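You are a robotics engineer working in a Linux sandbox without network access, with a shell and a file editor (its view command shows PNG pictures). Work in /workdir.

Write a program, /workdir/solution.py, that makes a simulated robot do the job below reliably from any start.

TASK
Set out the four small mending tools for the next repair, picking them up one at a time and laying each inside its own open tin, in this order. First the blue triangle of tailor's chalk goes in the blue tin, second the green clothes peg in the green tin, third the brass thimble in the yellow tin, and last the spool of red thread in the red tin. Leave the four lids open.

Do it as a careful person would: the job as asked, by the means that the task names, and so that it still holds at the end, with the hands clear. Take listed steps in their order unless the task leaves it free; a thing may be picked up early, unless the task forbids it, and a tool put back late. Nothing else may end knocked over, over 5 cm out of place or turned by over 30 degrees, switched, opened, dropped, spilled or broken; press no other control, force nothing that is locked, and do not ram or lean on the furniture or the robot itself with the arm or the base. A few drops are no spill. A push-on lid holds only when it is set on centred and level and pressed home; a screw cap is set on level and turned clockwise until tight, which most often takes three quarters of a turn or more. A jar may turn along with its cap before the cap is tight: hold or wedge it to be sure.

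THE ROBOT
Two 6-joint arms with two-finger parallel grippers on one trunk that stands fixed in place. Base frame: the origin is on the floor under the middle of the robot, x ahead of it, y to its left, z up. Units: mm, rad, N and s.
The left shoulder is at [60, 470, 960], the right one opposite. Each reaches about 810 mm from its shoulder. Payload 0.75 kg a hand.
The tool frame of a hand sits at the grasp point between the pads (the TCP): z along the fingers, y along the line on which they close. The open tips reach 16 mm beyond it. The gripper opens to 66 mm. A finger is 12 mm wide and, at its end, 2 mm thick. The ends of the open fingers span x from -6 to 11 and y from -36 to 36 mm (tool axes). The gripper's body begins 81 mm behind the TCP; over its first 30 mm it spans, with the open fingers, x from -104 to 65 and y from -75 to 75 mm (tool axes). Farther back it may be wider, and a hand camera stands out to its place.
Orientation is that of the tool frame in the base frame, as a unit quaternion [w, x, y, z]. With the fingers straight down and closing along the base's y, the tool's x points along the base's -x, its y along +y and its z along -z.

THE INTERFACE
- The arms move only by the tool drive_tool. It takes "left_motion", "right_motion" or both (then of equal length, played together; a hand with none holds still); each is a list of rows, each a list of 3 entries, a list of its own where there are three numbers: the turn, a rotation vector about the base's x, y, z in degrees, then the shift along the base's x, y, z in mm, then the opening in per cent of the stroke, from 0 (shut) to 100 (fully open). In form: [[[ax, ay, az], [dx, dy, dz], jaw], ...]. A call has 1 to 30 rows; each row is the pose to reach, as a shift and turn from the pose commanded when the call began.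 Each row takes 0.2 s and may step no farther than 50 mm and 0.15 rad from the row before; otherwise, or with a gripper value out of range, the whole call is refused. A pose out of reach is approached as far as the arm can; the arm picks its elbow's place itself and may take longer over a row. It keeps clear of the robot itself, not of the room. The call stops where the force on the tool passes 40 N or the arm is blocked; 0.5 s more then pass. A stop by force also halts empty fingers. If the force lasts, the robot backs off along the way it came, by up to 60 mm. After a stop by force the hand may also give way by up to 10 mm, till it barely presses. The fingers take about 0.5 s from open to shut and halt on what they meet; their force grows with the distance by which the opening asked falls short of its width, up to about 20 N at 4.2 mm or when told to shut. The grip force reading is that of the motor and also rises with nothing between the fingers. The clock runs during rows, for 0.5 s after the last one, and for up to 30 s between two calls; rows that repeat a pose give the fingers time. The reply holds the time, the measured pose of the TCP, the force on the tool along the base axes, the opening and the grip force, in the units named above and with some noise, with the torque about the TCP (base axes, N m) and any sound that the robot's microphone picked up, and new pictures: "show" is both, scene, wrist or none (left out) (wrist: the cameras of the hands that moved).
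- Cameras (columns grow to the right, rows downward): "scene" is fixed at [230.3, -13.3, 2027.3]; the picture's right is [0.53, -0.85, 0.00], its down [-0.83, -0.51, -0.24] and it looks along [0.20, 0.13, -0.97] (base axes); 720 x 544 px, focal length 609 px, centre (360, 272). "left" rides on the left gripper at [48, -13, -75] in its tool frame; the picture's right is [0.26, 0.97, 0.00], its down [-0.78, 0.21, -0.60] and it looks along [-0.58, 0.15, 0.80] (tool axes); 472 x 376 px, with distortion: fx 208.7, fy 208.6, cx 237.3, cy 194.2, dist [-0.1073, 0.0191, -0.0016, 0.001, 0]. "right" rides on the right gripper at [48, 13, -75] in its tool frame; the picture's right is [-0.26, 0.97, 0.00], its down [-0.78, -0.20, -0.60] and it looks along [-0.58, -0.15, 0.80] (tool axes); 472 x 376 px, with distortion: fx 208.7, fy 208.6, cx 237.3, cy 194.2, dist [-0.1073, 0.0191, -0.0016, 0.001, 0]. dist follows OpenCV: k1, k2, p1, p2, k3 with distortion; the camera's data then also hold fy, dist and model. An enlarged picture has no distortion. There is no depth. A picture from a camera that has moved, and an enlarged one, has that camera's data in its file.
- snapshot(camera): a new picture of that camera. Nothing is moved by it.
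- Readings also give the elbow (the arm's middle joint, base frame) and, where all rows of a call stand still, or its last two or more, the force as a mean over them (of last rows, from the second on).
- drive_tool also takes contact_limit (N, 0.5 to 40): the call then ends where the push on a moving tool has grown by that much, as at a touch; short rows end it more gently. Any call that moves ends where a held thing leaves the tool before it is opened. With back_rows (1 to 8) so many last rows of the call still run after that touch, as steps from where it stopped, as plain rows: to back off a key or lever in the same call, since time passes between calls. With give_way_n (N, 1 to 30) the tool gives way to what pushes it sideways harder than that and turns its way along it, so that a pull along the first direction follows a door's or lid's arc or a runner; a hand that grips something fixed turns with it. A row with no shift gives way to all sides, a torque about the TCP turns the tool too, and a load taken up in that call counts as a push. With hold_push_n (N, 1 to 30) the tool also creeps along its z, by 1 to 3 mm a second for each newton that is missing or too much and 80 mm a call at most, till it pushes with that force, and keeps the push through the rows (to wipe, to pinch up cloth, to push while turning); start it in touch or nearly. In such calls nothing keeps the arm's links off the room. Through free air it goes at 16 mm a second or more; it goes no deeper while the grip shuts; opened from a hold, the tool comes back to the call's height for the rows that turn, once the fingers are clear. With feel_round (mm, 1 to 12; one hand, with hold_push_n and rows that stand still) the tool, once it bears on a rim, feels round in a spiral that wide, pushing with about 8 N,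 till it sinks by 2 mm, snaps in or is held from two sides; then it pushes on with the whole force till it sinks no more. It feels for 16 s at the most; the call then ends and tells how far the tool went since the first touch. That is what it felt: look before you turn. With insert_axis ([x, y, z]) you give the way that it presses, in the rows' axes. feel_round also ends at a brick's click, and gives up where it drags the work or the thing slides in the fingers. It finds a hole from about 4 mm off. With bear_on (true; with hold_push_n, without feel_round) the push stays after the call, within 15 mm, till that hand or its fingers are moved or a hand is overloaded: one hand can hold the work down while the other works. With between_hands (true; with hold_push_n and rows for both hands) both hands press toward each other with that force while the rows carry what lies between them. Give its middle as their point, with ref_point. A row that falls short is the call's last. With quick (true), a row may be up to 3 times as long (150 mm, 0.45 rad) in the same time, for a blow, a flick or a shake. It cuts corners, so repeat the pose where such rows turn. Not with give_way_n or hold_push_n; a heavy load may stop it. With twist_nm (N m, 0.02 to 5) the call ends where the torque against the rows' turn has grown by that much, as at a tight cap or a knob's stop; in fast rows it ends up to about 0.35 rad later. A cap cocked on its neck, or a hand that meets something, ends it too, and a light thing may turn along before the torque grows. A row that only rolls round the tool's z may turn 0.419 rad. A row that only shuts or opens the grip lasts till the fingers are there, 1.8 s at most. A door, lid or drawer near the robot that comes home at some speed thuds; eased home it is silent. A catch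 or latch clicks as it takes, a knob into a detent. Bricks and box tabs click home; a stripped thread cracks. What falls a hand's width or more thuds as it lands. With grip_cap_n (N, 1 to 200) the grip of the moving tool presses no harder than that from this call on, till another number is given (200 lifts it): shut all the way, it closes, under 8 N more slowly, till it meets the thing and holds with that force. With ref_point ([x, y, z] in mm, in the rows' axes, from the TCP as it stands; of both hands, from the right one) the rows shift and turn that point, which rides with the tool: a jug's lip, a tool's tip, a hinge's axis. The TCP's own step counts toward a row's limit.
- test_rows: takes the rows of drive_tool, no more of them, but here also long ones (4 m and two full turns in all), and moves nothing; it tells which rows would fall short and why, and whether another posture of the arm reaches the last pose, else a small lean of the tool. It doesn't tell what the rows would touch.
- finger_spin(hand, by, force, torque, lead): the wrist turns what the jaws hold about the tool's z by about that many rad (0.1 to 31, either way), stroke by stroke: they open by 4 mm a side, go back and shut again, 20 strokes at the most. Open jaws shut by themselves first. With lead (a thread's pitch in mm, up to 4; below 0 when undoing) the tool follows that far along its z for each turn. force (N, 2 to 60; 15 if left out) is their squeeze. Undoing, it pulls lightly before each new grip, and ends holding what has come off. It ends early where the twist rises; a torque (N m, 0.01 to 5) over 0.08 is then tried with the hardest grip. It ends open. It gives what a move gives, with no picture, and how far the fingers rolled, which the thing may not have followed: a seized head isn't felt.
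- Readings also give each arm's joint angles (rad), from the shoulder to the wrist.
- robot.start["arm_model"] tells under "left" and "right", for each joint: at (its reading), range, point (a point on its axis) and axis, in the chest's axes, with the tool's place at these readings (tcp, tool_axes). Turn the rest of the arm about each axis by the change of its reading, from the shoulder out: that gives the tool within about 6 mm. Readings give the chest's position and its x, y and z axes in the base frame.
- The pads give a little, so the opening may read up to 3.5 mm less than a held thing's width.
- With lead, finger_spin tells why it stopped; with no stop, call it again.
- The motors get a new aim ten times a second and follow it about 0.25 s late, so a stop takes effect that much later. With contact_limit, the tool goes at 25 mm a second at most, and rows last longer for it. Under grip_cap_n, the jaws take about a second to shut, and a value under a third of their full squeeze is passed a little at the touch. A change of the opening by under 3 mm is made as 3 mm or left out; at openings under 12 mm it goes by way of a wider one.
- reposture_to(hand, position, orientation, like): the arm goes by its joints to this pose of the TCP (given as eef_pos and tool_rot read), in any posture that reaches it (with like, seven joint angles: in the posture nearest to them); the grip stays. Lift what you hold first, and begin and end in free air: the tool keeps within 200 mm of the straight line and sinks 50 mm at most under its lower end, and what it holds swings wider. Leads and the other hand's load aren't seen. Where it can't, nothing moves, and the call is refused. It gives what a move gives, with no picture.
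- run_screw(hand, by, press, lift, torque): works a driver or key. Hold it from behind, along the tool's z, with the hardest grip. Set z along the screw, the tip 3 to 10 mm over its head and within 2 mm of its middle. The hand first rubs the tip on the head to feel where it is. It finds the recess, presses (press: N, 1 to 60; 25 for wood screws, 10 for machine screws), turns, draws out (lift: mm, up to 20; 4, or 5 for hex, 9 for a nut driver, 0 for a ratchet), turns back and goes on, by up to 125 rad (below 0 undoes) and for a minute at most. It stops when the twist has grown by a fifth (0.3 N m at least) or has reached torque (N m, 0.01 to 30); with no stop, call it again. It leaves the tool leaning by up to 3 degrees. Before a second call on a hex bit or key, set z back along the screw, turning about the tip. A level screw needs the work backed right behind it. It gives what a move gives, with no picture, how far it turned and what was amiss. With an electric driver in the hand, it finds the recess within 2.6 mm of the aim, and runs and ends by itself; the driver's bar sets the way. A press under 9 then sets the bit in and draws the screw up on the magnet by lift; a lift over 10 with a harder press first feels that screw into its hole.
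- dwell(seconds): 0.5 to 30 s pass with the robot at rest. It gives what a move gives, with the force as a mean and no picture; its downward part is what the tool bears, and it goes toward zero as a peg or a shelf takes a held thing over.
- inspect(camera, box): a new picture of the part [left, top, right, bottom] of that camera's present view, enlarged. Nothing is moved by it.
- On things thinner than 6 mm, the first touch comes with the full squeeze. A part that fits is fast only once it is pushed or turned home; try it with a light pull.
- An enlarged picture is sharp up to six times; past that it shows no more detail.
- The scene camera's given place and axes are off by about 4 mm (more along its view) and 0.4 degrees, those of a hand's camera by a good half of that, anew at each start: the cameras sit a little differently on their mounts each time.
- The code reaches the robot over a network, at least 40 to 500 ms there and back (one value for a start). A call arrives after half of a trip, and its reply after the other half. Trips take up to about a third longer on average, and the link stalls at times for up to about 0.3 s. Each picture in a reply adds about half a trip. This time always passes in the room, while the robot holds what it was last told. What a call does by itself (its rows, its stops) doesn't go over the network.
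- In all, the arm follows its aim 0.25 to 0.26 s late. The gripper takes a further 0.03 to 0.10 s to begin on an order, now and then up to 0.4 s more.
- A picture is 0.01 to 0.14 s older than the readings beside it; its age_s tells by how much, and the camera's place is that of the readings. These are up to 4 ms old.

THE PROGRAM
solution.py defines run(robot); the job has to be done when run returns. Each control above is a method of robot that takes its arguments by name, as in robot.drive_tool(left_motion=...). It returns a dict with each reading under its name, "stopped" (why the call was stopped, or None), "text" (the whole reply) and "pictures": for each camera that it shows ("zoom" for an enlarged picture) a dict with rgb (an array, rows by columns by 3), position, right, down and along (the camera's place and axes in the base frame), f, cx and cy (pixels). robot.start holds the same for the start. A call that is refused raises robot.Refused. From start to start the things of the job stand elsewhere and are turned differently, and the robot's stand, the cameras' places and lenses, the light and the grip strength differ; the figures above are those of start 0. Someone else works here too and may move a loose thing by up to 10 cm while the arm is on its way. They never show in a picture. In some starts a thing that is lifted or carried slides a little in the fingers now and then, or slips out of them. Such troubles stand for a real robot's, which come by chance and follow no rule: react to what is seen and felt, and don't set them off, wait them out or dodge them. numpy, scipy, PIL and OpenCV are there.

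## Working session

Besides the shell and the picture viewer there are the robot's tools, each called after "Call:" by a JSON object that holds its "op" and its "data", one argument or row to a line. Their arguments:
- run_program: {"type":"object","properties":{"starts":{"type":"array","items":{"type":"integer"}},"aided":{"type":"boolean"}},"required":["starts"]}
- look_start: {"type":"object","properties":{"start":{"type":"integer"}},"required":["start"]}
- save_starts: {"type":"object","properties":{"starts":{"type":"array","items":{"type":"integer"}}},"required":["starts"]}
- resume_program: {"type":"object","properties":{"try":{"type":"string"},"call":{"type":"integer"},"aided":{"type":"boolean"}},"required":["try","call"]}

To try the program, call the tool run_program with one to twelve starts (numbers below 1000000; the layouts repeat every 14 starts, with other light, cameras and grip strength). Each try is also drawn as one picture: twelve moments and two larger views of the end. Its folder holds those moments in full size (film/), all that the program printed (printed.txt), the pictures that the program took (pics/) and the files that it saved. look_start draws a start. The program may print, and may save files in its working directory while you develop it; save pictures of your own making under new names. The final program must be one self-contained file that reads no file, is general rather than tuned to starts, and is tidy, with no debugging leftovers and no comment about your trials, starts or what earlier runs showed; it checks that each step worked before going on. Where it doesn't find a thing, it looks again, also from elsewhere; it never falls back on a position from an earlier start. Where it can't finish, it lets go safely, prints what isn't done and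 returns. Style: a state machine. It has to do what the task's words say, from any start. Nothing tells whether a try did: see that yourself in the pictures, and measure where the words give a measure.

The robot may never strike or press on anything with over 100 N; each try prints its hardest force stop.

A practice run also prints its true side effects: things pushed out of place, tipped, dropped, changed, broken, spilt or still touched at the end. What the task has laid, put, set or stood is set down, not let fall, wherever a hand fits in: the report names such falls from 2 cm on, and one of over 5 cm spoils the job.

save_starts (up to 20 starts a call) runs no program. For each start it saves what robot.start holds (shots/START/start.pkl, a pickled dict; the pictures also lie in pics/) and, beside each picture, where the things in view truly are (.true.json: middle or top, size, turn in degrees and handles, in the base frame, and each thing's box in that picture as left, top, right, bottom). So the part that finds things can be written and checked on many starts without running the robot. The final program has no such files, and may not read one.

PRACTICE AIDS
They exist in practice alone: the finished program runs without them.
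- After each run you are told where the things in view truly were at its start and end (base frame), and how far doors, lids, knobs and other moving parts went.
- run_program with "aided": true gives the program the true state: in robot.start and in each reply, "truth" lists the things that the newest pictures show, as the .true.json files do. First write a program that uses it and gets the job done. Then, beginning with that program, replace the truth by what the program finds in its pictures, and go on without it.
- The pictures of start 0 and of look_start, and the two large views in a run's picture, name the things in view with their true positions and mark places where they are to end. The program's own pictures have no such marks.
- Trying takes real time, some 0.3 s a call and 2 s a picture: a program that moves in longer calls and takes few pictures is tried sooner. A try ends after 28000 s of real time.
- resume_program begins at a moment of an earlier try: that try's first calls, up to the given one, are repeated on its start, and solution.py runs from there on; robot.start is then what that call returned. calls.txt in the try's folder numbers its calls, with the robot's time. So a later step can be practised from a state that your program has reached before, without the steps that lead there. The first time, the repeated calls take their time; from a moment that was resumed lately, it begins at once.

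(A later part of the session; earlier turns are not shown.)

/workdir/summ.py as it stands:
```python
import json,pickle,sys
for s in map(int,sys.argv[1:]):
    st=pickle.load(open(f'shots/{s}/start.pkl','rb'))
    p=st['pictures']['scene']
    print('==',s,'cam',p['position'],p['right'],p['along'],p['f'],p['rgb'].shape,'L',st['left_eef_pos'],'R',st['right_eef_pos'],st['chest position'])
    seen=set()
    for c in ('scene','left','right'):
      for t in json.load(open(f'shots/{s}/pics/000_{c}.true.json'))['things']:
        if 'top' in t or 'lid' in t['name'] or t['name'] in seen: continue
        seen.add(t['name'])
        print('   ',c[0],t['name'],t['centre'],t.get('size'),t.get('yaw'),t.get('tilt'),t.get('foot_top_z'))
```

View /workdir/v/m0.png

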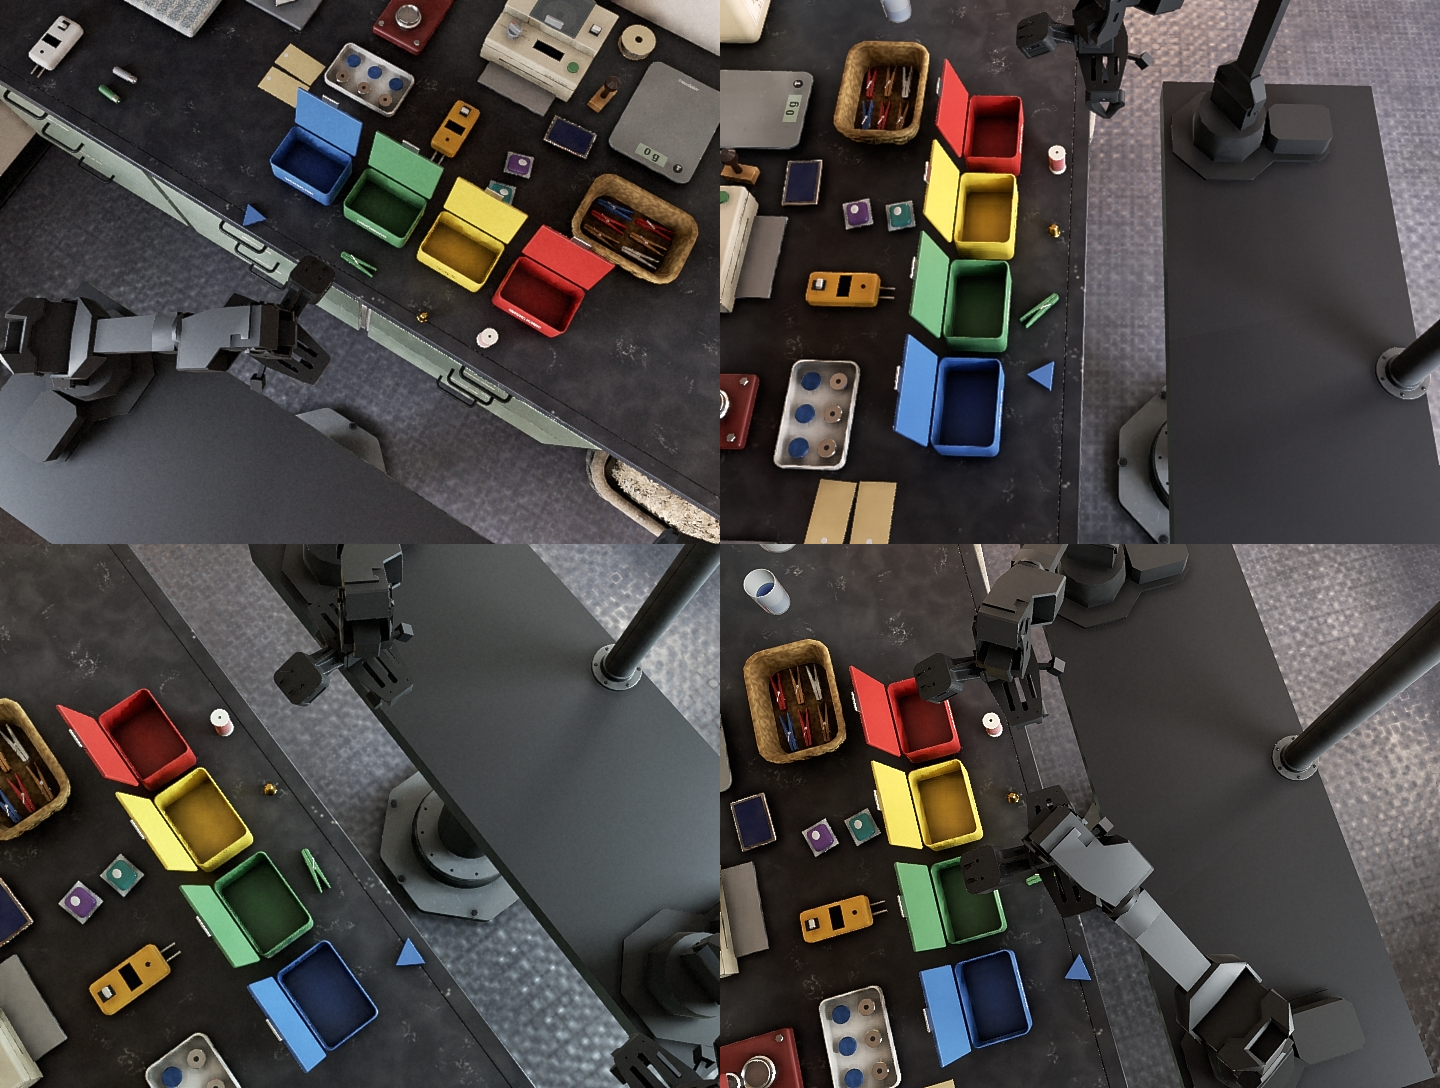

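View /workdir/v/m4.png

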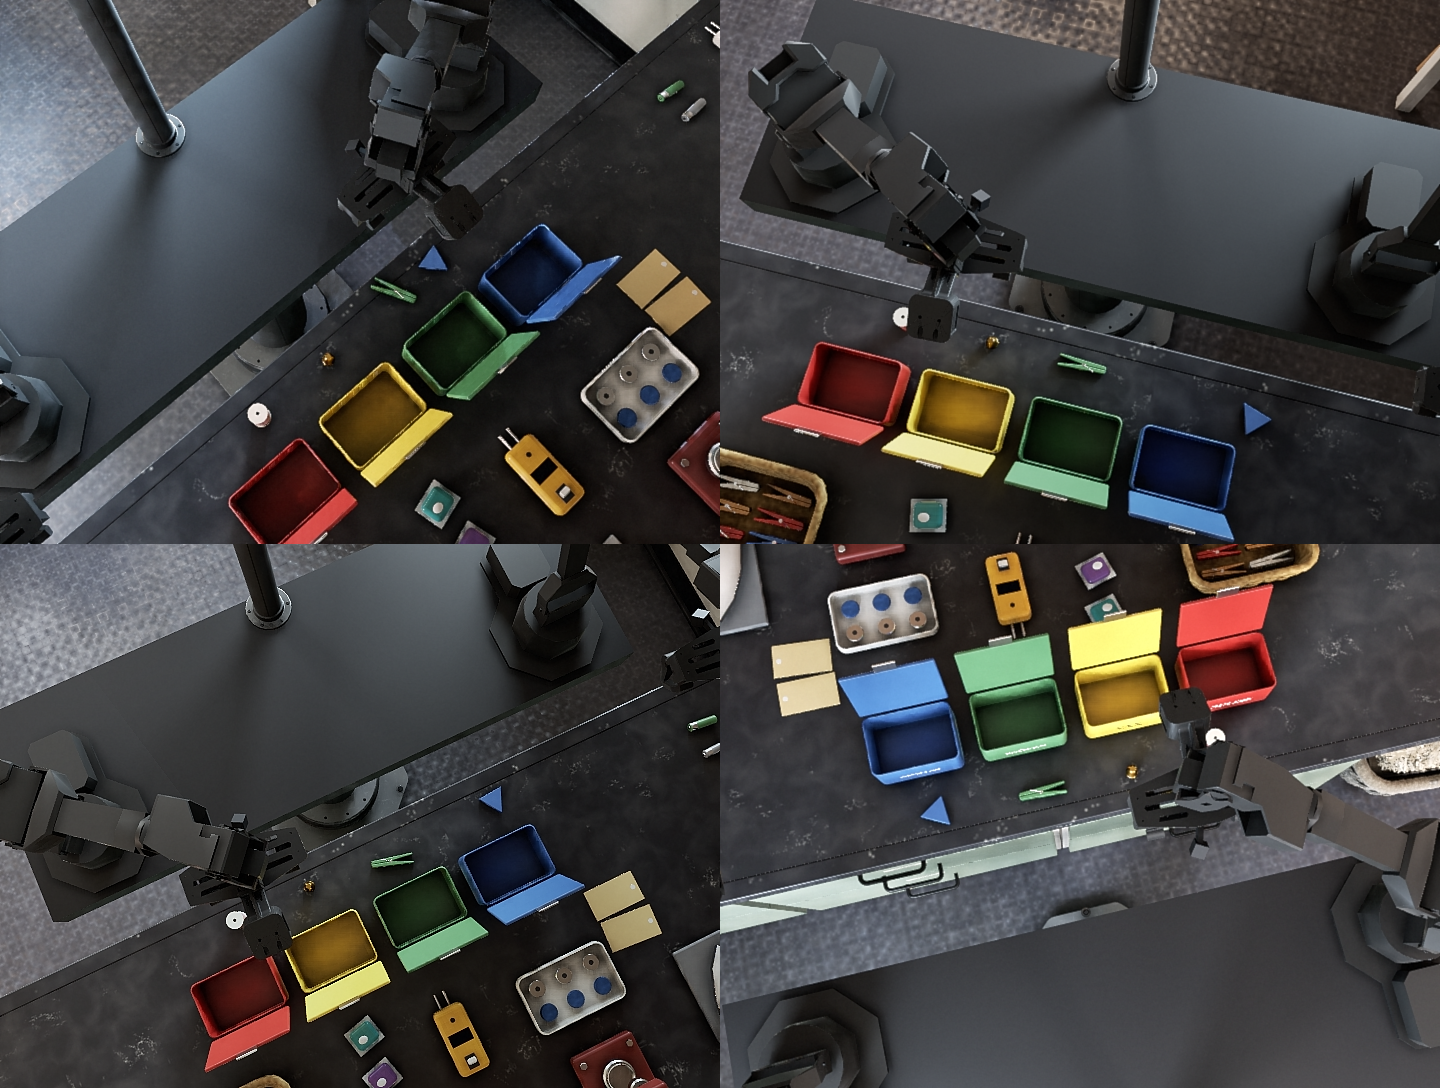

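View /workdir/v/m8.png

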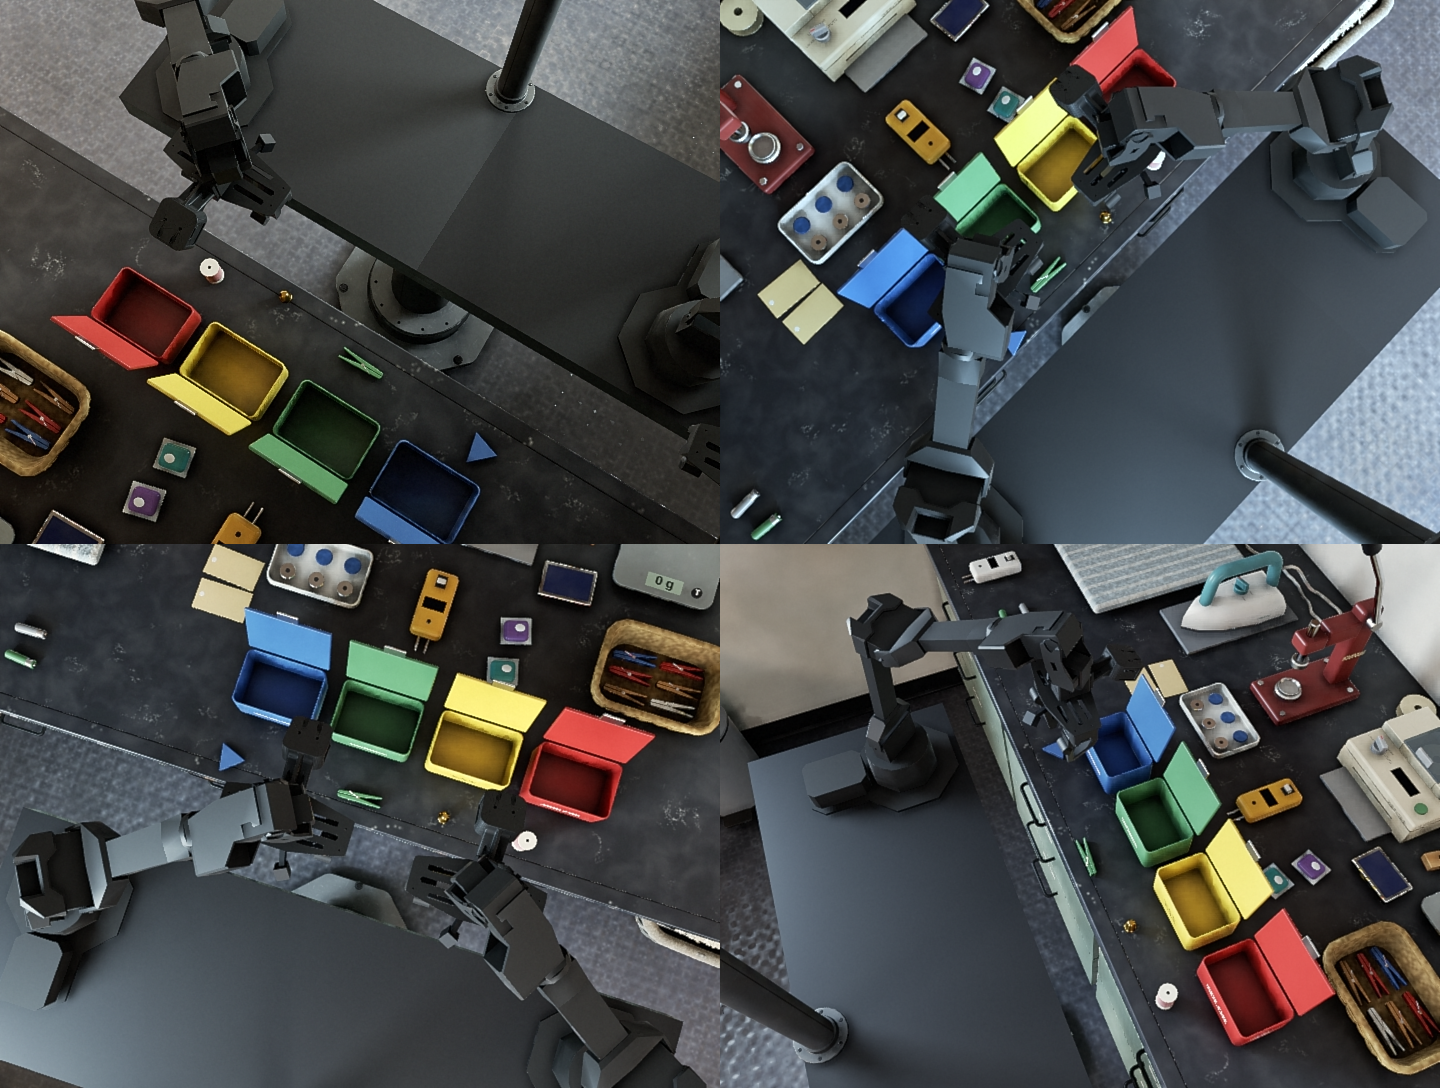

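View /workdir/v/m12.png

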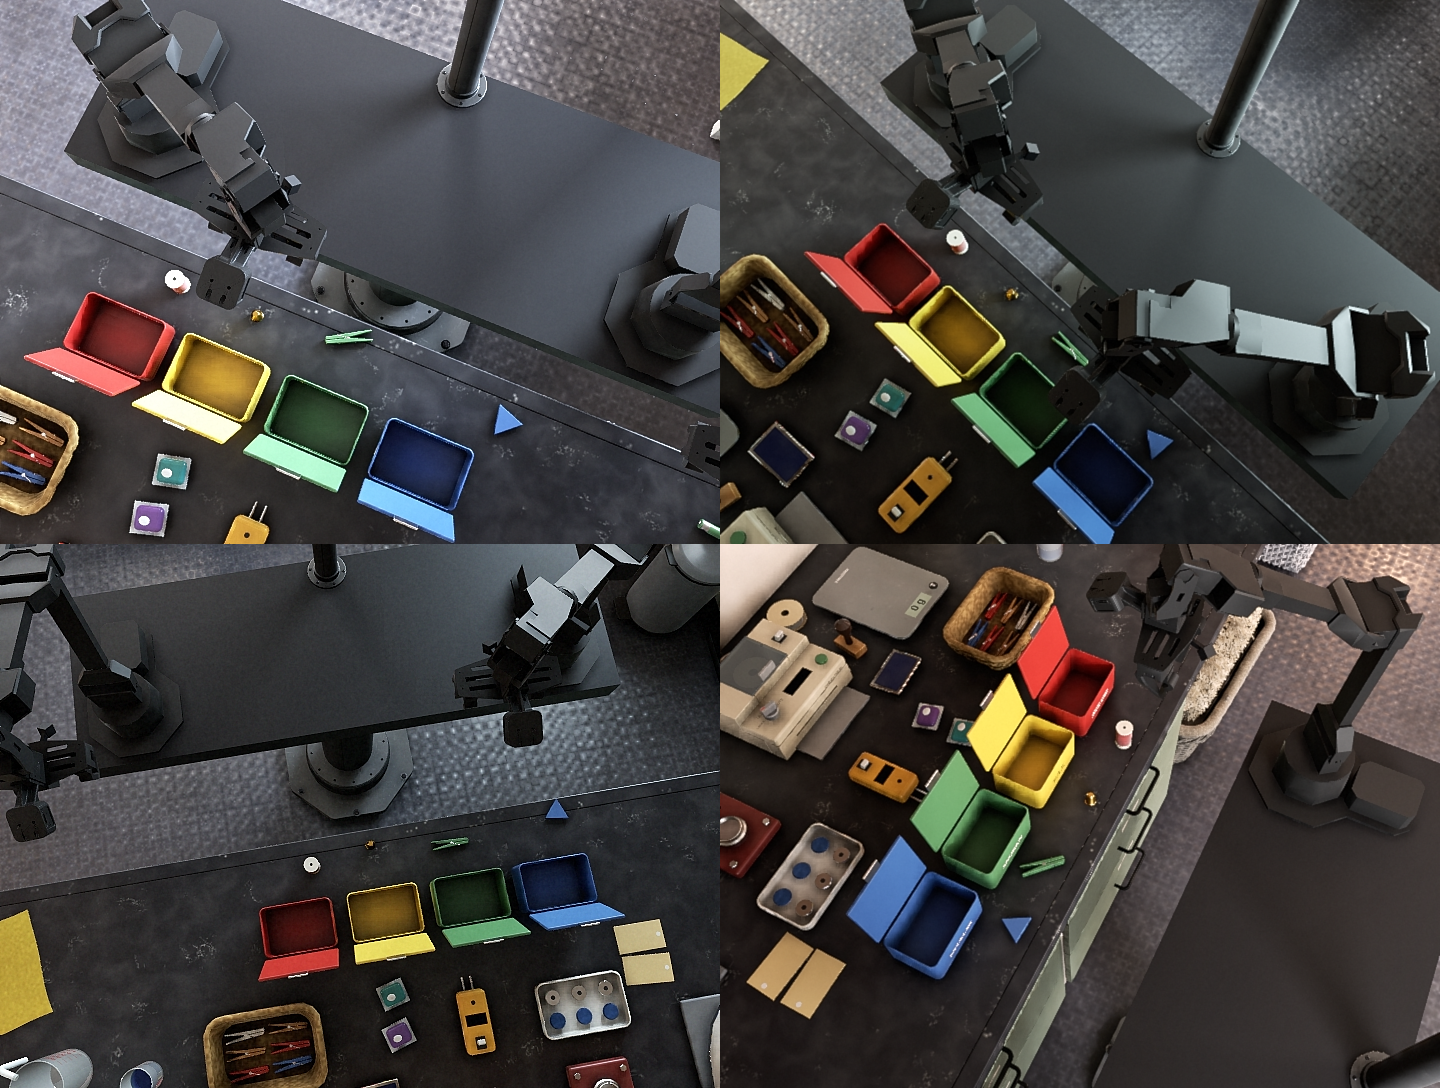

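```bash
cd /workdir; cat > util.py <<'E'
import json,pickle,numpy as np,cv2
def load(s): return pickle.load(open(f'/workdir/shots/{s}/start.pkl','rb'))
def truth(s):
    out={}
    for c in ('scene','left','right'):
        for t in json.load(open(f'/workdir/shots/{s}/pics/000_{c}.true.json'))['things']:
            if 'top' in t: out.setdefault(t['name'],dict(centre=[t['top'][0],t['top'][1],955],yaw=t['yaw']))
            else: out[t['name']]=t
    return out
def proj(p,X):
    X=np.atleast_2d(np.array(X,float))
    R=np.array([p['right'],p['down'],p['along']],float)
    c=(X-np.array(p['position']))@R.T
    x=c[:,0]/c[:,2];y=c[:,1]/c[:,2]
    if p.get('dist') is not None:
        k1,k2,p1,p2,k3=p['dist'];r2=x*x+y*y;g=1+k1*r2+k2*r2**2+k3*r2**3
        x,y=x*g+2*p1*x*y+p2*(r2+2*x*x),y*g+p1*(r2+2*y*y)+2*p2*x*y
    return np.c_[p['f']*x+p['cx'],p.get('fy',p['f'])*y+p['cy']]
E
python3 - <<'E'
from util import *
ims=[]
for s,c in [(0,'left'),(3,'left'),(3,'right'),(9,'left'),(9,'right'),(13,'left')]:
    st=load(s);T=truth(s);p=st['pictures'][c]
    print(s,c,p['rgb'].shape,p['f'],p['cx'],p['cy'],p['dist'],p['model'])
    im=p['rgb'][:,:,::-1].copy()
    for n,t in T.items():
        if n.endswith('tin'):
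            x,y,_=t['centre']
            P=[[x-45,y-65,985],[x+45,y-65,985],[x+45,y+65,985],[x-45,y+65,985]]
            P=np.concatenate([np.linspace(P[i],P[(i+1)%4],10) for i in range(4)])
            cv2.polylines(im,[proj(p,P).round().astype(np.int32)],True,(255,0,255),1)
    ims.append(cv2.resize(im,(472,376)))
cv2.imwrite('v/a.png',np.vstack([np.hstack(ims[:3]),np.hstack(ims[3:])]))
from scipy.spatial.transform import Rotation as Ro
for s in range(20):
    st=load(s)
    for c in ('left','right'):
        p=st['pictures'][c];q=st[c+'_tool_rot'];R=Ro.from_quat(q[1:]+q[:1]).as_matrix()
        print(s,c,(R.T@(p['position']-st[c+'_eef_pos'])).round(1),(R.T@p['along']).round(2),(R.T@p['right']).round(2),p['f'],p['rgb'].shape)
E
```

```text
0 left (376, 472, 3) 208.7 237.3 194.2 [-0.1073  0.0191 -0.0016  0.001   0.    ] radial
3 left (376, 472, 3) 208.7 237.3 194.2 [-0.1073  0.0191 -0.0016  0.001   0.    ] radial
3 right (376, 472, 3) 208.7 237.3 194.2 [-0.1073  0.0191 -0.0016  0.001   0.    ] radial
9 left (376, 472, 3) 208.7 237.3 194.2 [-0.1073  0.0191 -0.0016  0.001   0.    ] radial
9 right (376, 472, 3) 208.7 237.3 194.2 [-0.1073  0.0191 -0.0016  0.001   0.    ] radial
13 left (376, 472, 3) 208.7 237.3 194.2 [-0.1073  0.0191 -0.0016  0.001   0.    ] radial
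0 left [ 47.7 -13.4 -75.1] [-0.58  0.15  0.8 ] [ 0.26  0.97 -0.  ] 208.7 (376, 472, 3)
0 right [ 48.1  11.6 -75.5] [-0.58 -0.15  0.8 ] [-0.25  0.97  0.  ] 208.7 (376, 472, 3)
1 left [ 47.7 -13.7 -74.9] [-0.58  0.15  0.8 ] [ 0.26  0.97 -0.  ] 208.7 (376, 472, 3)
1 right [ 48.   12.2 -75.4] [-0.58 -0.15  0.8 ] [-0.26  0.97 -0.  ] 208.7 (376, 472, 3)
2 left [ 47.8 -13.8 -75.1] [-0.58  0.15  0.8 ] [0.26 0.97 0.  ] 208.7 (376, 472, 3)
2 right [ 48.1  11.2 -75.7] [-0.58 -0.15  0.8 ] [-0.26  0.97 -0.  ] 208.7 (376, 472, 3)
3 left [ 47.  -13.6 -75. ] [-0.58  0.15  0.8 ] [ 0.26  0.97 -0.  ] 208.7 (376, 472, 3)
3 right [ 47.5  11.2 -75.4] [-0.58 -0.15  0.8 ] [-0.26  0.97 -0.  ] 208.7 (376, 472, 3)
4 left [ 48.2 -14.3 -74.8] [-0.58  0.15  0.8 ] [ 0.26  0.97 -0.  ] 208.7 (376, 472, 3)
4 right [ 48.7  11.5 -75.7] [-0.58 -0.15  0.8 ] [-0.26  0.97 -0.  ] 208.7 (376, 472, 3)
5 left [ 46.8 -12.9 -74.8] [-0.58  0.15  0.8 ] [0.26 0.97 0.  ] 208.7 (376, 472, 3)
5 right [ 47.   12.1 -75.4] [-0.58 -0.16  0.8 ] [-0.26  0.97  0.  ] 208.7 (376, 472, 3)
6 left [ 47.1 -13.6 -74.9] [-0.58  0.15  0.8 ] [ 0.26  0.97 -0.  ] 208.7 (376, 472, 3)
6 right [ 47.1  11.6 -75.4] [-0.58 -0.15  0.8 ] [-0.25  0.97 -0.  ] 208.7 (376, 472, 3)
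7 left [ 48.2 -13.6 -75. ] [-0.58  0.15  0.8 ] [ 0.26  0.97 -0.  ] 208.7 (376, 472, 3)
7 right [ 48.2  12.  -75.6] [-0.58 -0.15  0.8 ] [-0.26  0.97  0.  ] 208.7 (376, 472, 3)
8 left [ 48.7 -12.  -75.2] [-0.58  0.15  0.8 ] [ 0.26  0.97 -0.  ] 208.7 (376, 472, 3)
8 right [ 48.6  13.9 -75.5] [-0.58 -0.15  0.8 ] [-0.26  0.97  0.  ] 208.7 (376, 472, 3)
9 left [ 48.8 -12.2 -75.3] [-0.58  0.15  0.8 ] [ 0.25  0.97 -0.  ] 208.7 (376, 472, 3)
9 right [ 48.8  13.4 -75.5] [-0.58 -0.15  0.8 ] [-0.26  0.97 -0.  ] 208.7 (376, 472, 3)
10 left [ 47.8 -11.6 -74.9] [-0.58  0.15  0.8 ] [ 0.26  0.97 -0.  ] 208.7 (376, 472, 3)
10 right [ 47.2  13.5 -75.4] [-0.58 -0.15  0.8 ] [-0.26  0.97 -0.  ] 208.7 (376, 472, 3)
11 left [ 48.7 -13.5 -74.7] [-0.58  0.16  0.8 ] [ 0.26  0.97 -0.  ] 208.7 (376, 472, 3)
11 right [ 49.   12.2 -75.6] [-0.58 -0.15  0.8 ] [-0.25  0.97 -0.  ] 208.7 (376, 472, 3)
12 left [ 46.8 -11.7 -75.1] [-0.58  0.15  0.8 ] [0.26 0.97 0.  ] 208.7 (376, 472, 3)
12 right [ 46.3  12.8 -75.6] [-0.58 -0.15  0.8 ] [-0.26  0.97 -0.  ] 208.7 (376, 472, 3)
13 left [ 48.6 -12.4 -75. ] [-0.58  0.15  0.8 ] [0.26 0.97 0.  ] 208.7 (376, 472, 3)
13 right [ 49.   13.4 -75.7] [-0.58 -0.15  0.8 ] [-0.26  0.97 -0.  ] 208.7 (376, 472, 3)
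14 left [ 48.7 -13.8 -74.9] [-0.58  0.15  0.8 ] [0.26 0.97 0.  ] 208.7 (376, 472, 3)
14 right [ 48.5  11.8 -75.5] [-0.58 -0.15  0.8 ] [-0.26  0.97 -0.  ] 208.7 (376, 472, 3)
15 left [ 47.2 -11.9 -75.1] [-0.57  0.15  0.8 ] [ 0.26  0.97 -0.  ] 208.7 (376, 472, 3)
15 right [ 46.9  13.3 -75.7] [-0.58 -0.15  0.8 ] [-0.25  0.97  0.  ] 208.7 (376, 472, 3)
16 left [ 48.4 -12.6 -75. ] [-0.58  0.15  0.8 ] [0.26 0.97 0.  ] 208.7 (376, 472, 3)
16 right [ 48.7  13.3 -75.3] [-0.58 -0.15  0.8 ] [-0.26  0.97  0.  ] 208.7 (376, 472, 3)
17 left [ 48.3 -13.5 -74.8] [-0.58  0.15  0.8 ] [ 0.26  0.97 -0.  ] 208.7 (376, 472, 3)
17 right [ 48.8  12.3 -75.3] [-0.58 -0.15  0.8 ] [-0.26  0.97 -0.  ] 208.7 (376, 472, 3)
18 left [ 47.2 -11.9 -75.1] [-0.58  0.15  0.8 ] [ 0.26  0.97 -0.  ] 208.7 (376, 472, 3)
18 right [ 46.9  13.2 -75.2] [-0.58 -0.15  0.8 ] [-0.26  0.97  0.  ] 208.7 (376, 472, 3)
19 left [ 47.4 -11.7 -74.9] [-0.58  0.15  0.8 ] [ 0.26  0.97 -0.  ] 208.7 (376, 472, 3)
19 right [ 47.8  13.6 -74.9] [-0.58 -0.15  0.8 ] [-0.26  0.97  0.  ] 208.7 (376, 472, 3)
```

View /workdir/v/a.png

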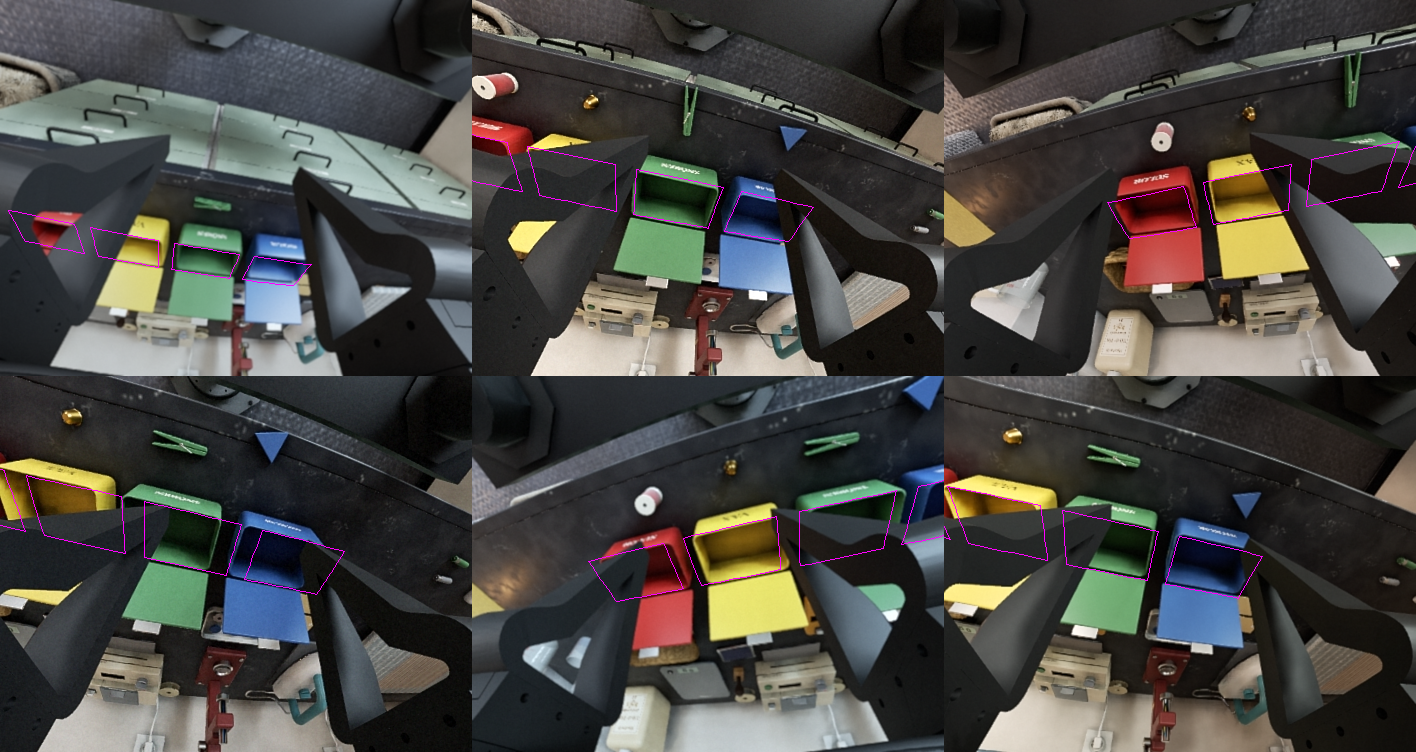

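```bash
cd /workdir
cat > solution.py <<'E'
import numpy as np, pickle
from scipy.spatial.transform import Rotation as Ro
LOG=[]
DOWN=np.array([[-1,0,0],[0,1,0],[0,0,-1.]])
def ori(yaw,tilt=0):
    return Ro.from_euler('y',-tilt,degrees=True).as_matrix()@Ro.from_euler('z',yaw,degrees=True).as_matrix()@DOWN
def rot(q): return Ro.from_quat(list(q[1:])+[q[0]]).as_matrix()
class Arm:
    def __init__(s,robot,h):
        s.r=robot;s.h=h;s.p=np.array(robot.start[h+'_eef_pos']);s.R=rot(robot.start[h+'_tool_rot']);s.jaw=100
    def go(s,p=None,R=None,jaw=None,step=30,hold=0,tag='',**kw):
        p=s.p if p is None else np.array(p,float);R=s.R if R is None else R
        if jaw is not None:s.jaw=jaw
        rv=Ro.from_matrix(R@s.R.T).as_rotvec();d=p-s.p
        n=int(max(1,np.ceil(np.linalg.norm(d)/step),np.ceil(np.linalg.norm(rv)/0.13)))
        rows=[[list(np.degrees(rv)*k/n),list(d*k/n),s.jaw] for k in range(1,n+1)]
        rows+=[rows[-1]]*hold
        r=s.r.drive_tool(**{s.h+'_motion':rows},**kw)
        s.p=p;s.R=R
        e=np.array(r[s.h+'_eef_pos'])-p;er=np.degrees(Ro.from_matrix(rot(r[s.h+'_tool_rot'])@R.T).as_rotvec())
        print(tag,'t',r['t'],'cmd',p.round(1),'err',e.round(1),er.round(1),'F',r[s.h+'_force'],'op',r[s.h+'_opening'],r[s.h+'_finger_force'],r['stopped'])
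        LOG.append((tag,s.h,p,R,r))
        return r
def run(robot):
    T={t['name']:t for t in robot.start['truth'] if 'centre' in t}
    L=Arm(robot,'left')
    c=np.array(T['tailors chalk']['centre'])
    try:
        r=L.go([c[0],c[1],1100],ori(0),show='both',tag='hi');print(r['text'])
        L.go([c[0],c[1],1040],ori(0),show='wrist',tag='mid')
        L.go([c[0],c[1],1000],ori(0),show='wrist',tag='lo')
        L.go([c[0],c[1],1000],ori(30),show='wrist',tag='lo30')
        L.go([c[0],c[1],1000],ori(-30),show='wrist',tag='lo-30')
        L.go([c[0],c[1],1000],ori(0,20),show='wrist',tag='lot20')
        L.go([c[0],c[1],1000],ori(0),show='wrist',tag='lo')
        for d in ([2,0,0],[2,0,0],[2,0,0],[2,0,0],[-2,0,0],[-2,0,0],[-2,0,0],[-2,0,0],[0,2,0],[0,2,0],[0,2,0],[0,2,0],[0,-2,0],[0,-2,0],[0,-2,0],[0,-2,0]):
            L.go(L.p+d,tag='small')
        L.go([c[0],c[1],970],ori(0),show='wrist',tag='970')
        for z in range(966,922,-3):
            L.go([c[0],c[1],z],tag='step',**({'show':'wrist'} if z in(951,924) else {}))
        L.go([c[0],c[1],975],tag='up',show='wrist')
        r=L.go([c[0],c[1],915],tag='touch',step=4,contact_limit=4,show='wrist');print(r['text'])
        r=L.go(tag='zero')
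        r=L.go(L.p+[0,0,60],tag='up60',show='wrist')
        r=L.go(jaw=50,tag='half',hold=2,show='wrist')
        r=L.go(jaw=0,tag='shut',hold=2,show='wrist')
        r=robot.inspect(camera='left',box=[140,90,340,250]);LOG.append(('zoom','left',0,0,r));print(r['text'])
    finally:
        pickle.dump((robot.start,LOG),open('log.pkl','wb'))
E
```

```text
(no output)
```

Call:
{"op": "run_program", "data": {
  "starts": [10],
  "aided": true
}}

```text
start 10: the program ran to its end; ended at 51 s after 46 calls; force stops 0; side effects: none; picture: runs/002_start10/film.png
truly, at the start (base frame, mm): tailors chalk middle [366.0, 266.0, 928.0], turned -50.0 degrees; blue hinged tin top [485.0, 210.0, 929.0], turned -90.0 degrees; clothes peg middle [367.0, 40.0, 930.0], turned -86.0 degrees; green hinged tin top [485.0, 50.0, 929.0], turned -90.0 degrees; thimble middle [375.0, -100.0, 935.0], turned -90.0 degrees; yellow hinged tin top [485.0, -110.0, 929.0], turned -90.0 degrees; thread spool middle [375.0, -230.0, 947.0], turned -90.0 degrees; red hinged tin top [485.0, -270.0, 929.0], turned -90.0 degrees; peg leg ag middle [359.0, 43.0, 930.0], turned to -0.0 degrees (shut 0.0, open 17.0); green hinged tin lid middle [547.0, 50.0, 1031.0], turned to 105.0 degrees (shut 0.0, open 105.0); green hinged tin middle [485.0, 50.0, 955.0], turned -90.0 degrees; yellow hinged tin lid middle [547.0, -110.0, 1031.0], turned to 105.0 degrees (shut 0.0, open 105.0); yellow hinged tin middle [485.0, -110.0, 955.0], turned -90.0 degrees; blue hinged tin lid middle [547.0, 210.0, 1031.0], turned to 105.0 degrees (shut 0.0, open 105.0); blue hinged tin middle [485.0, 210.0, 955.0], turned -90.0 degrees; red hinged tin lid middle [547.0, -270.0, 1031.0], turned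 to 105.0 degrees (shut 0.0, open 105.0)
truly, at the end (base frame, mm): tailors chalk middle [365.0, 267.0, 928.0], turned -51.0 degrees; blue hinged tin top [485.0, 210.0, 929.0], turned -90.0 degrees; clothes peg middle [367.0, 40.0, 930.0], turned -86.0 degrees; green hinged tin top [485.0, 50.0, 929.0], turned -90.0 degrees; thimble middle [375.0, -100.0, 935.0], turned -90.0 degrees; yellow hinged tin top [485.0, -110.0, 929.0], turned -90.0 degrees; thread spool middle [375.0, -230.0, 947.0], turned -90.0 degrees; red hinged tin top [485.0, -270.0, 929.0], turned -90.0 degrees; blue hinged tin middle [485.0, 210.0, 955.0], turned -90.0 degrees; blue hinged tin lid middle [547.0, 210.0, 1031.0], turned to 105.0 degrees (shut 0.0, open 105.0); peg leg ag middle [359.0, 43.0, 930.0], turned to -0.0 degrees (shut 0.0, open 17.0); green hinged tin middle [485.0, 50.0, 955.0], turned -90.0 degrees; card laundry ticket middle [610.0, 360.0, 925.0], turned -90.0 degrees; green hinged tin lid middle [547.0, 50.0, 1031.0], turned to 105.0 degrees (shut 0.0, open 105.0); yellow hinged tin middle [485.0, -110.0, 955.0], turned -90.0 degrees; yellow hinged tin lid middle [547.0, -110.0, 1031.0], turned to 105.0 degrees (shut 0.0, open 105.0)
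truly, parts that move: peg leg ag turns from 0 (shut) to 17 (open) degrees: -0 at the start, -0 to -0 on the way, -0 at the end; green hinged tin lid turns from 0 (shut) to 105 (open) degrees: 105 at the start, 105 to 105 on the way, 105 at the end; yellow hinged tin lid turns from 0 (shut) to 105 (open) degrees: 105 at the start, 105 to 105 on the way, 105 at the end; blue hinged tin lid turns from 0 (shut) to 105 (open) degrees: 105 at the start, 105 to 105 on the way, 105 at the end; red hinged tin lid turns from 0 (shut) to 105 (open) degrees: 105 at the start, 105 to 105 on the way, 105 at the end; cells drawer slides from 0 (shut) to 460 (open) mm: 0 at the start, 0 to 0 on the way, 0 at the end
tep t 36.8 cmd [366. 266. 942.] err [-1.6  3.1  9.1] [-1.  -0.6  0. ] F [2.1, -1.2, 6.9] op 66.0 0.1 None
step t 37.7 cmd [366. 266. 939.] err [-2.1  3.3  9.1] [-1.  -0.6  0. ] F [1.5, -0.5, 6.1] op 66.0 0.0 None
step t 38.6 cmd [366. 266. 936.] err [-1.6  3.1  9.6] [-1.  -0.6  0. ] F [2.2, -1.0, 7.5] op 66.0 0.1 None
step t 39.6 cmd [366. 266. 933.] err [-1.1  2.8  9.6] [-1.  -0.6  0. ] F [1.6, -0.7, 6.3] op 66.0 0.0 None
step t 40.5 cmd [366. 266. 930.] err [-1.1  3.1 11.8] [-1.  -0.6  0. ] F [8.3, -4.2, 18.0] op 66.0 0.0 None
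step t 41.4 cmd [366. 266. 927.] err [-1.1  3.1 14.8] [-1.  -0.9  0. ] F [5.0, -3.7, 23.8] op 66.0 0.1 None
step t 42.3 cmd [366. 266. 924.] err [-1.   3.2 17.9] [-1.4 -1.1  0.1] F [3.2, -2.6, 28.2] op 66.0 0.1 None
up t 43.6 cmd [366. 266. 975.] err [-4.6  5.1 -9.3] [0.5 1.6 0. ] F [0.3, -1.1, -8.5] op 66.0 0.1 None
touch t 45.0 cmd [366. 266. 915.] err [-2.9  4.1 51.7] [0.1 1.1 0. ] F [3.8, -2.7, 2.8] op 66.0 0.2 stopped in row 3 (left hand): the force on the tool changed by as much as was asked; the commanded pose now lies on the row's line, as far along as the tool got
t: 45.0
left_eef_pos: [363.1, 270.1, 966.7]
left_tool_rot: [-0.01, 0.0, 1.0, 0.001]
left_force: [3.8, -2.7, 2.8]
left_moment: [0.14, 0.28, -0.01]
left_opening: 66.0
left_finger_force: 0.2
left_joint angles: [0.579, 0.068, 0.0, 1.803, 0.009, 1.288, 0.574]
left_elbow: [126.9, 425.9, 1255.0]
right_eef_pos: [262.0, -125.1, 1170.6]
right_tool_rot: [-0.002, 0.0, 1.0, -0.002]
right_force: [5.9, 10.9, 12.1]
right_moment: [-0.3, 0.13, -0.02]
right_opening: 66.0
right_finger_force: 0.1
right_joint angles: [1.04, 0.255, 0.0, 0.85, 0.003, 2.044, 1.04]
right_elbow: [126.9, -354.9, 1234.9]
left joints allow a turn about the tool's z of: [3.491, -2.443]
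chest position: [-0.0, 0.1, 960.2]
chest axes: [[1.0, 0.0, 0.0], [0.0, 1.0, 0.0], [0.0, 0.0, 1.0]]
stopped in row 3 (left hand): the force on the tool changed by as much as was asked; the commanded pose now lies on the row's line, as far along as the tool got
zero t 46.0 cmd [366. 266. 915.] err [-1.5  3.1 50.2] [-0.2  0.6  0. ] F [9.7, -5.4, 3.7] op 66.0 0.0 None
up60 t 47.1 cmd [366. 266. 975.] err [-2.1  3.1 39.3] [ 0.5  1.6 -0.1] F [1.8, -1.1, -8.6] op 66.0 0.1 None
half t 48.8 cmd [366. 266. 975.] err [-2.1  3.2 41.3] [ 0.5  1.6 -0.1] F [-0.6, -1.3, -8.1] op 33.1 0.1 None
shut t 50.4 cmd [366. 266. 975.] err [-1.9  3.1 42.3] [ 0.3  1.5 -0.1] F [0.2, -0.4, -8.2] op 0.0 23.0 None
2.24 times; it has an f, cx and cy of its own
```

```bash
cd /workdir; ls runs runs/002_start10 runs/002_start10/pics | head -80; grep -E "cmd" runs/002_start10/printed.txt | cut -c1-150 | head -34; cat runs/002_start10/calls.txt | head -5 | cut -c1-200
```

```text
runs:
002_start10

runs/002_start10:
calls.txt
film
film.png
log.pkl
pics
printed.txt
solution.py

runs/002_start10/pics:
000_left.json
000_left.png
000_right.json
000_right.png
000_scene.json
000_scene.png
001_left.json
001_left.png
001_scene.json
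001_scene.png
002_left.json
002_left.png
003_left.json
003_left.png
004_left.json
004_left.png
005_left.json
005_left.png
007_left.json
007_left.png
008_left.json
008_left.png
028_left.json
028_left.png
035_left.json
035_left.png
045_left.json
045_left.png
047_left.json
047_left.png
048_left.json
048_left.png
050_left.json
050_left.png
051_left.json
051_left.png
053_left.json
053_left.png
054_zoom.json
054_zoom.png
hi t 2.0 cmd [ 366.  266. 1100.] err [ 0.6  0.3 -6.5] [ 0.5  1.1 -0.1] F [15.3, -10.6, 7.6] op 66.0 0.2 None
mid t 3.4 cmd [ 366.  266. 1040.] err [ 0.4  1.8 -5.6] [0.5 1.3 0. ] F [14.7, -10.4, 5.7] op 66.0 0.0 None
lo t 4.7 cmd [ 366.  266. 1000.] err [-0.6  2.5  3.2] [-0.2  0.3  0. ] F [7.7, -5.6, 4.5] op 66.0 0.1 None
lo30 t 6.5 cmd [ 366.  266. 1000.] err [-1.2  3.4  0. ] [ 0.1  0.1 -0.1] F [6.2, -2.6, -0.2] op 66.0 0.0 None
lo-30 t 9.1 cmd [ 366.  266. 1000.] err [-3.1  3.2  0.1] [-0.5  1.1  0.7] F [0.7, 0.9, -1.0] op 66.0 0.0 None
lot20 t 11.0 cmd [ 366.  266. 1000.] err [-1.   2.4 -3. ] [-0.1  1.1 -0.5] F [12.5, -9.5, 2.8] op 66.0 0.0 None
lo t 12.5 cmd [ 366.  266. 1000.] err [-5.   4.1  3.7] [-0.8 -0.5  0. ] F [-13.0, 7.4, -6.0] op 66.0 0.0 None
small t 13.6 cmd [ 368.  266. 1000.] err [-4.6  4.2  4.2] [-0.8 -0.3  0. ] F [-12.3, 7.3, -5.7] op 66.0 0.0 None
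small t 14.5 cmd [ 370.  266. 1000.] err [-4.1  4.4  3.7] [-0.8 -0.3  0. ] F [-12.0, 8.2, -6.7] op 66.0 0.1 None
small t 15.4 cmd [ 372.  266. 1000.] err [-4.   4.1  4.2] [-0.8 -0.3  0. ] F [-13.2, 7.4, -5.7] op 66.0 0.0 None
small t 16.3 cmd [ 374.  266. 1000.] err [-3.9  3.7  4.3] [-0.8 -0.3  0. ] F [-13.3, 7.8, -5.8] op 66.0 0.0 None
small t 17.2 cmd [ 372.  266. 1000.] err [-1.8  3.7  4.4] [-0.8 -0.3  0. ] F [-2.2, 1.4, -1.1] op 66.0 0.1 None
small t 18.2 cmd [ 370.  266. 1000.] err [-0.2  3.2  4.3] [-0.8 -0.3  0. ] F [5.1, -2.5, 4.4] op 66.0 0.1 None
small t 19.1 cmd [ 368.  266. 1000.] err [0.7 2.9 3.1] [-0.7 -0.1  0. ] F [7.6, -4.0, 4.6] op 66.0 0.1 None
small t 20.0 cmd [ 366.  266. 1000.] err [0.5 3.9 0.3] [-0.5  0.2  0. ] F [10.9, -5.5, 4.7] op 66.0 0.2 None
small t 20.9 cmd [ 366.  268. 1000.] err [-0.7  2.6 -1.2] [-0.2  0.5  0. ] F [10.7, -8.7, 3.5] op 66.0 0.0 None
small t 21.8 cmd [ 366.  270. 1000.] err [-1.   1.6 -2.8] [-0.2  0.6  0. ] F [12.8, -9.3, 3.6] op 66.0 0.1 None
small t 22.8 cmd [ 366.  272. 1000.] err [-1.2  1.8 -4.1] [0.  0.9 0. ] F [12.8, -9.9, 2.3] op 66.0 0.1 None
small t 23.7 cmd [ 366.  274. 1000.] err [-0.3  1.4 -4.1] [-0.1  0.9  0. ] F [10.5, -8.3, -0.1] op 66.0 0.0 None
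small t 24.6 cmd [ 366.  272. 1000.] err [-0.4  3.5 -4.1] [-0.1  0.9  0. ] F [9.1, -5.8, -0.1] op 66.0 0.0 None
small t 25.5 cmd [ 366.  270. 1000.] err [-1.1  4.7 -4. ] [-0.1  0.9  0. ] F [6.2, -2.5, -2.9] op 66.0 0.0 None
small t 26.4 cmd [ 366.  268. 1000.] err [-2.2  4.9 -4. ] [-0.1  0.9  0. ] F [-3.7, 3.9, -7.8] op 66.0 0.0 None
small t 27.4 cmd [ 366.  266. 1000.] err [-2.1  5.7 -2.7] [-0.2  0.8  0. ] F [-5.5, 4.8, -7.5] op 66.0 0.0 None
970 t 28.3 cmd [366. 266. 970.] err [-1.5  2.8 10.4] [-1.  -0.6  0. ] F [1.4, -0.7, 7.2] op 66.0 0.0 None
step t 29.3 cmd [366. 266. 966.] err [-1.7  2.7  9.2] [-1.  -0.6  0. ] F [1.6, -0.6, 6.7] op 66.0 0.1 None
step t 30.2 cmd [366. 266. 963.] err [-2.   3.   9.4] [-1.  -0.6  0. ] F [1.5, -1.1, 6.9] op 66.0 0.0 None
step t 31.2 cmd [366. 266. 960.] err [-1.9  3.1  9.1] [-1.  -0.6  0. ] F [1.7, -2.1, 6.0] op 66.0 0.0 None
step t 32.1 cmd [366. 266. 957.] err [-2.3  3.   9.1] [-1.  -0.6  0. ] F [1.2, -0.3, 6.3] op 66.0 0.0 None
step t 33.0 cmd [366. 266. 954.] err [-1.8  3.3  9.3] [-1.  -0.6  0. ] F [1.1, -1.0, 6.8] op 66.0 0.1 None
step t 33.9 cmd [366. 266. 951.] err [-1.9  3.2  9. ] [-1.  -0.6  0. ] F [1.7, -2.1, 7.4] op 66.0 0.0 None
step t 35.0 cmd [366. 266. 948.] err [-1.9  3.5  8.9] [-1.  -0.6  0. ] F [1.3, -0.9, 7.4] op 66.0 0.1 None
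step t 35.9 cmd [366. 266. 945.] err [-2.   3.2  9. ] [-1.  -0.6  0. ] F [2.3, -0.8, 6.9] op 66.0 0.1 None
step t 36.8 cmd [366. 266. 942.] err [-1.6  3.1  9.1] [-1.  -0.6  0. ] F [2.1, -1.2, 6.9] op 66.0 0.1 None
step t 37.7 cmd [366. 266. 939.] err [-2.1  3.3  9.1] [-1.  -0.6  0. ] F [1.5, -0.5, 6.1] op 66.0 0.0 None
1 2.0 s drive_tool
2 3.4 s drive_tool
3 4.7 s drive_tool
4 6.5 s drive_tool
5 9.1 s drive_tool
```

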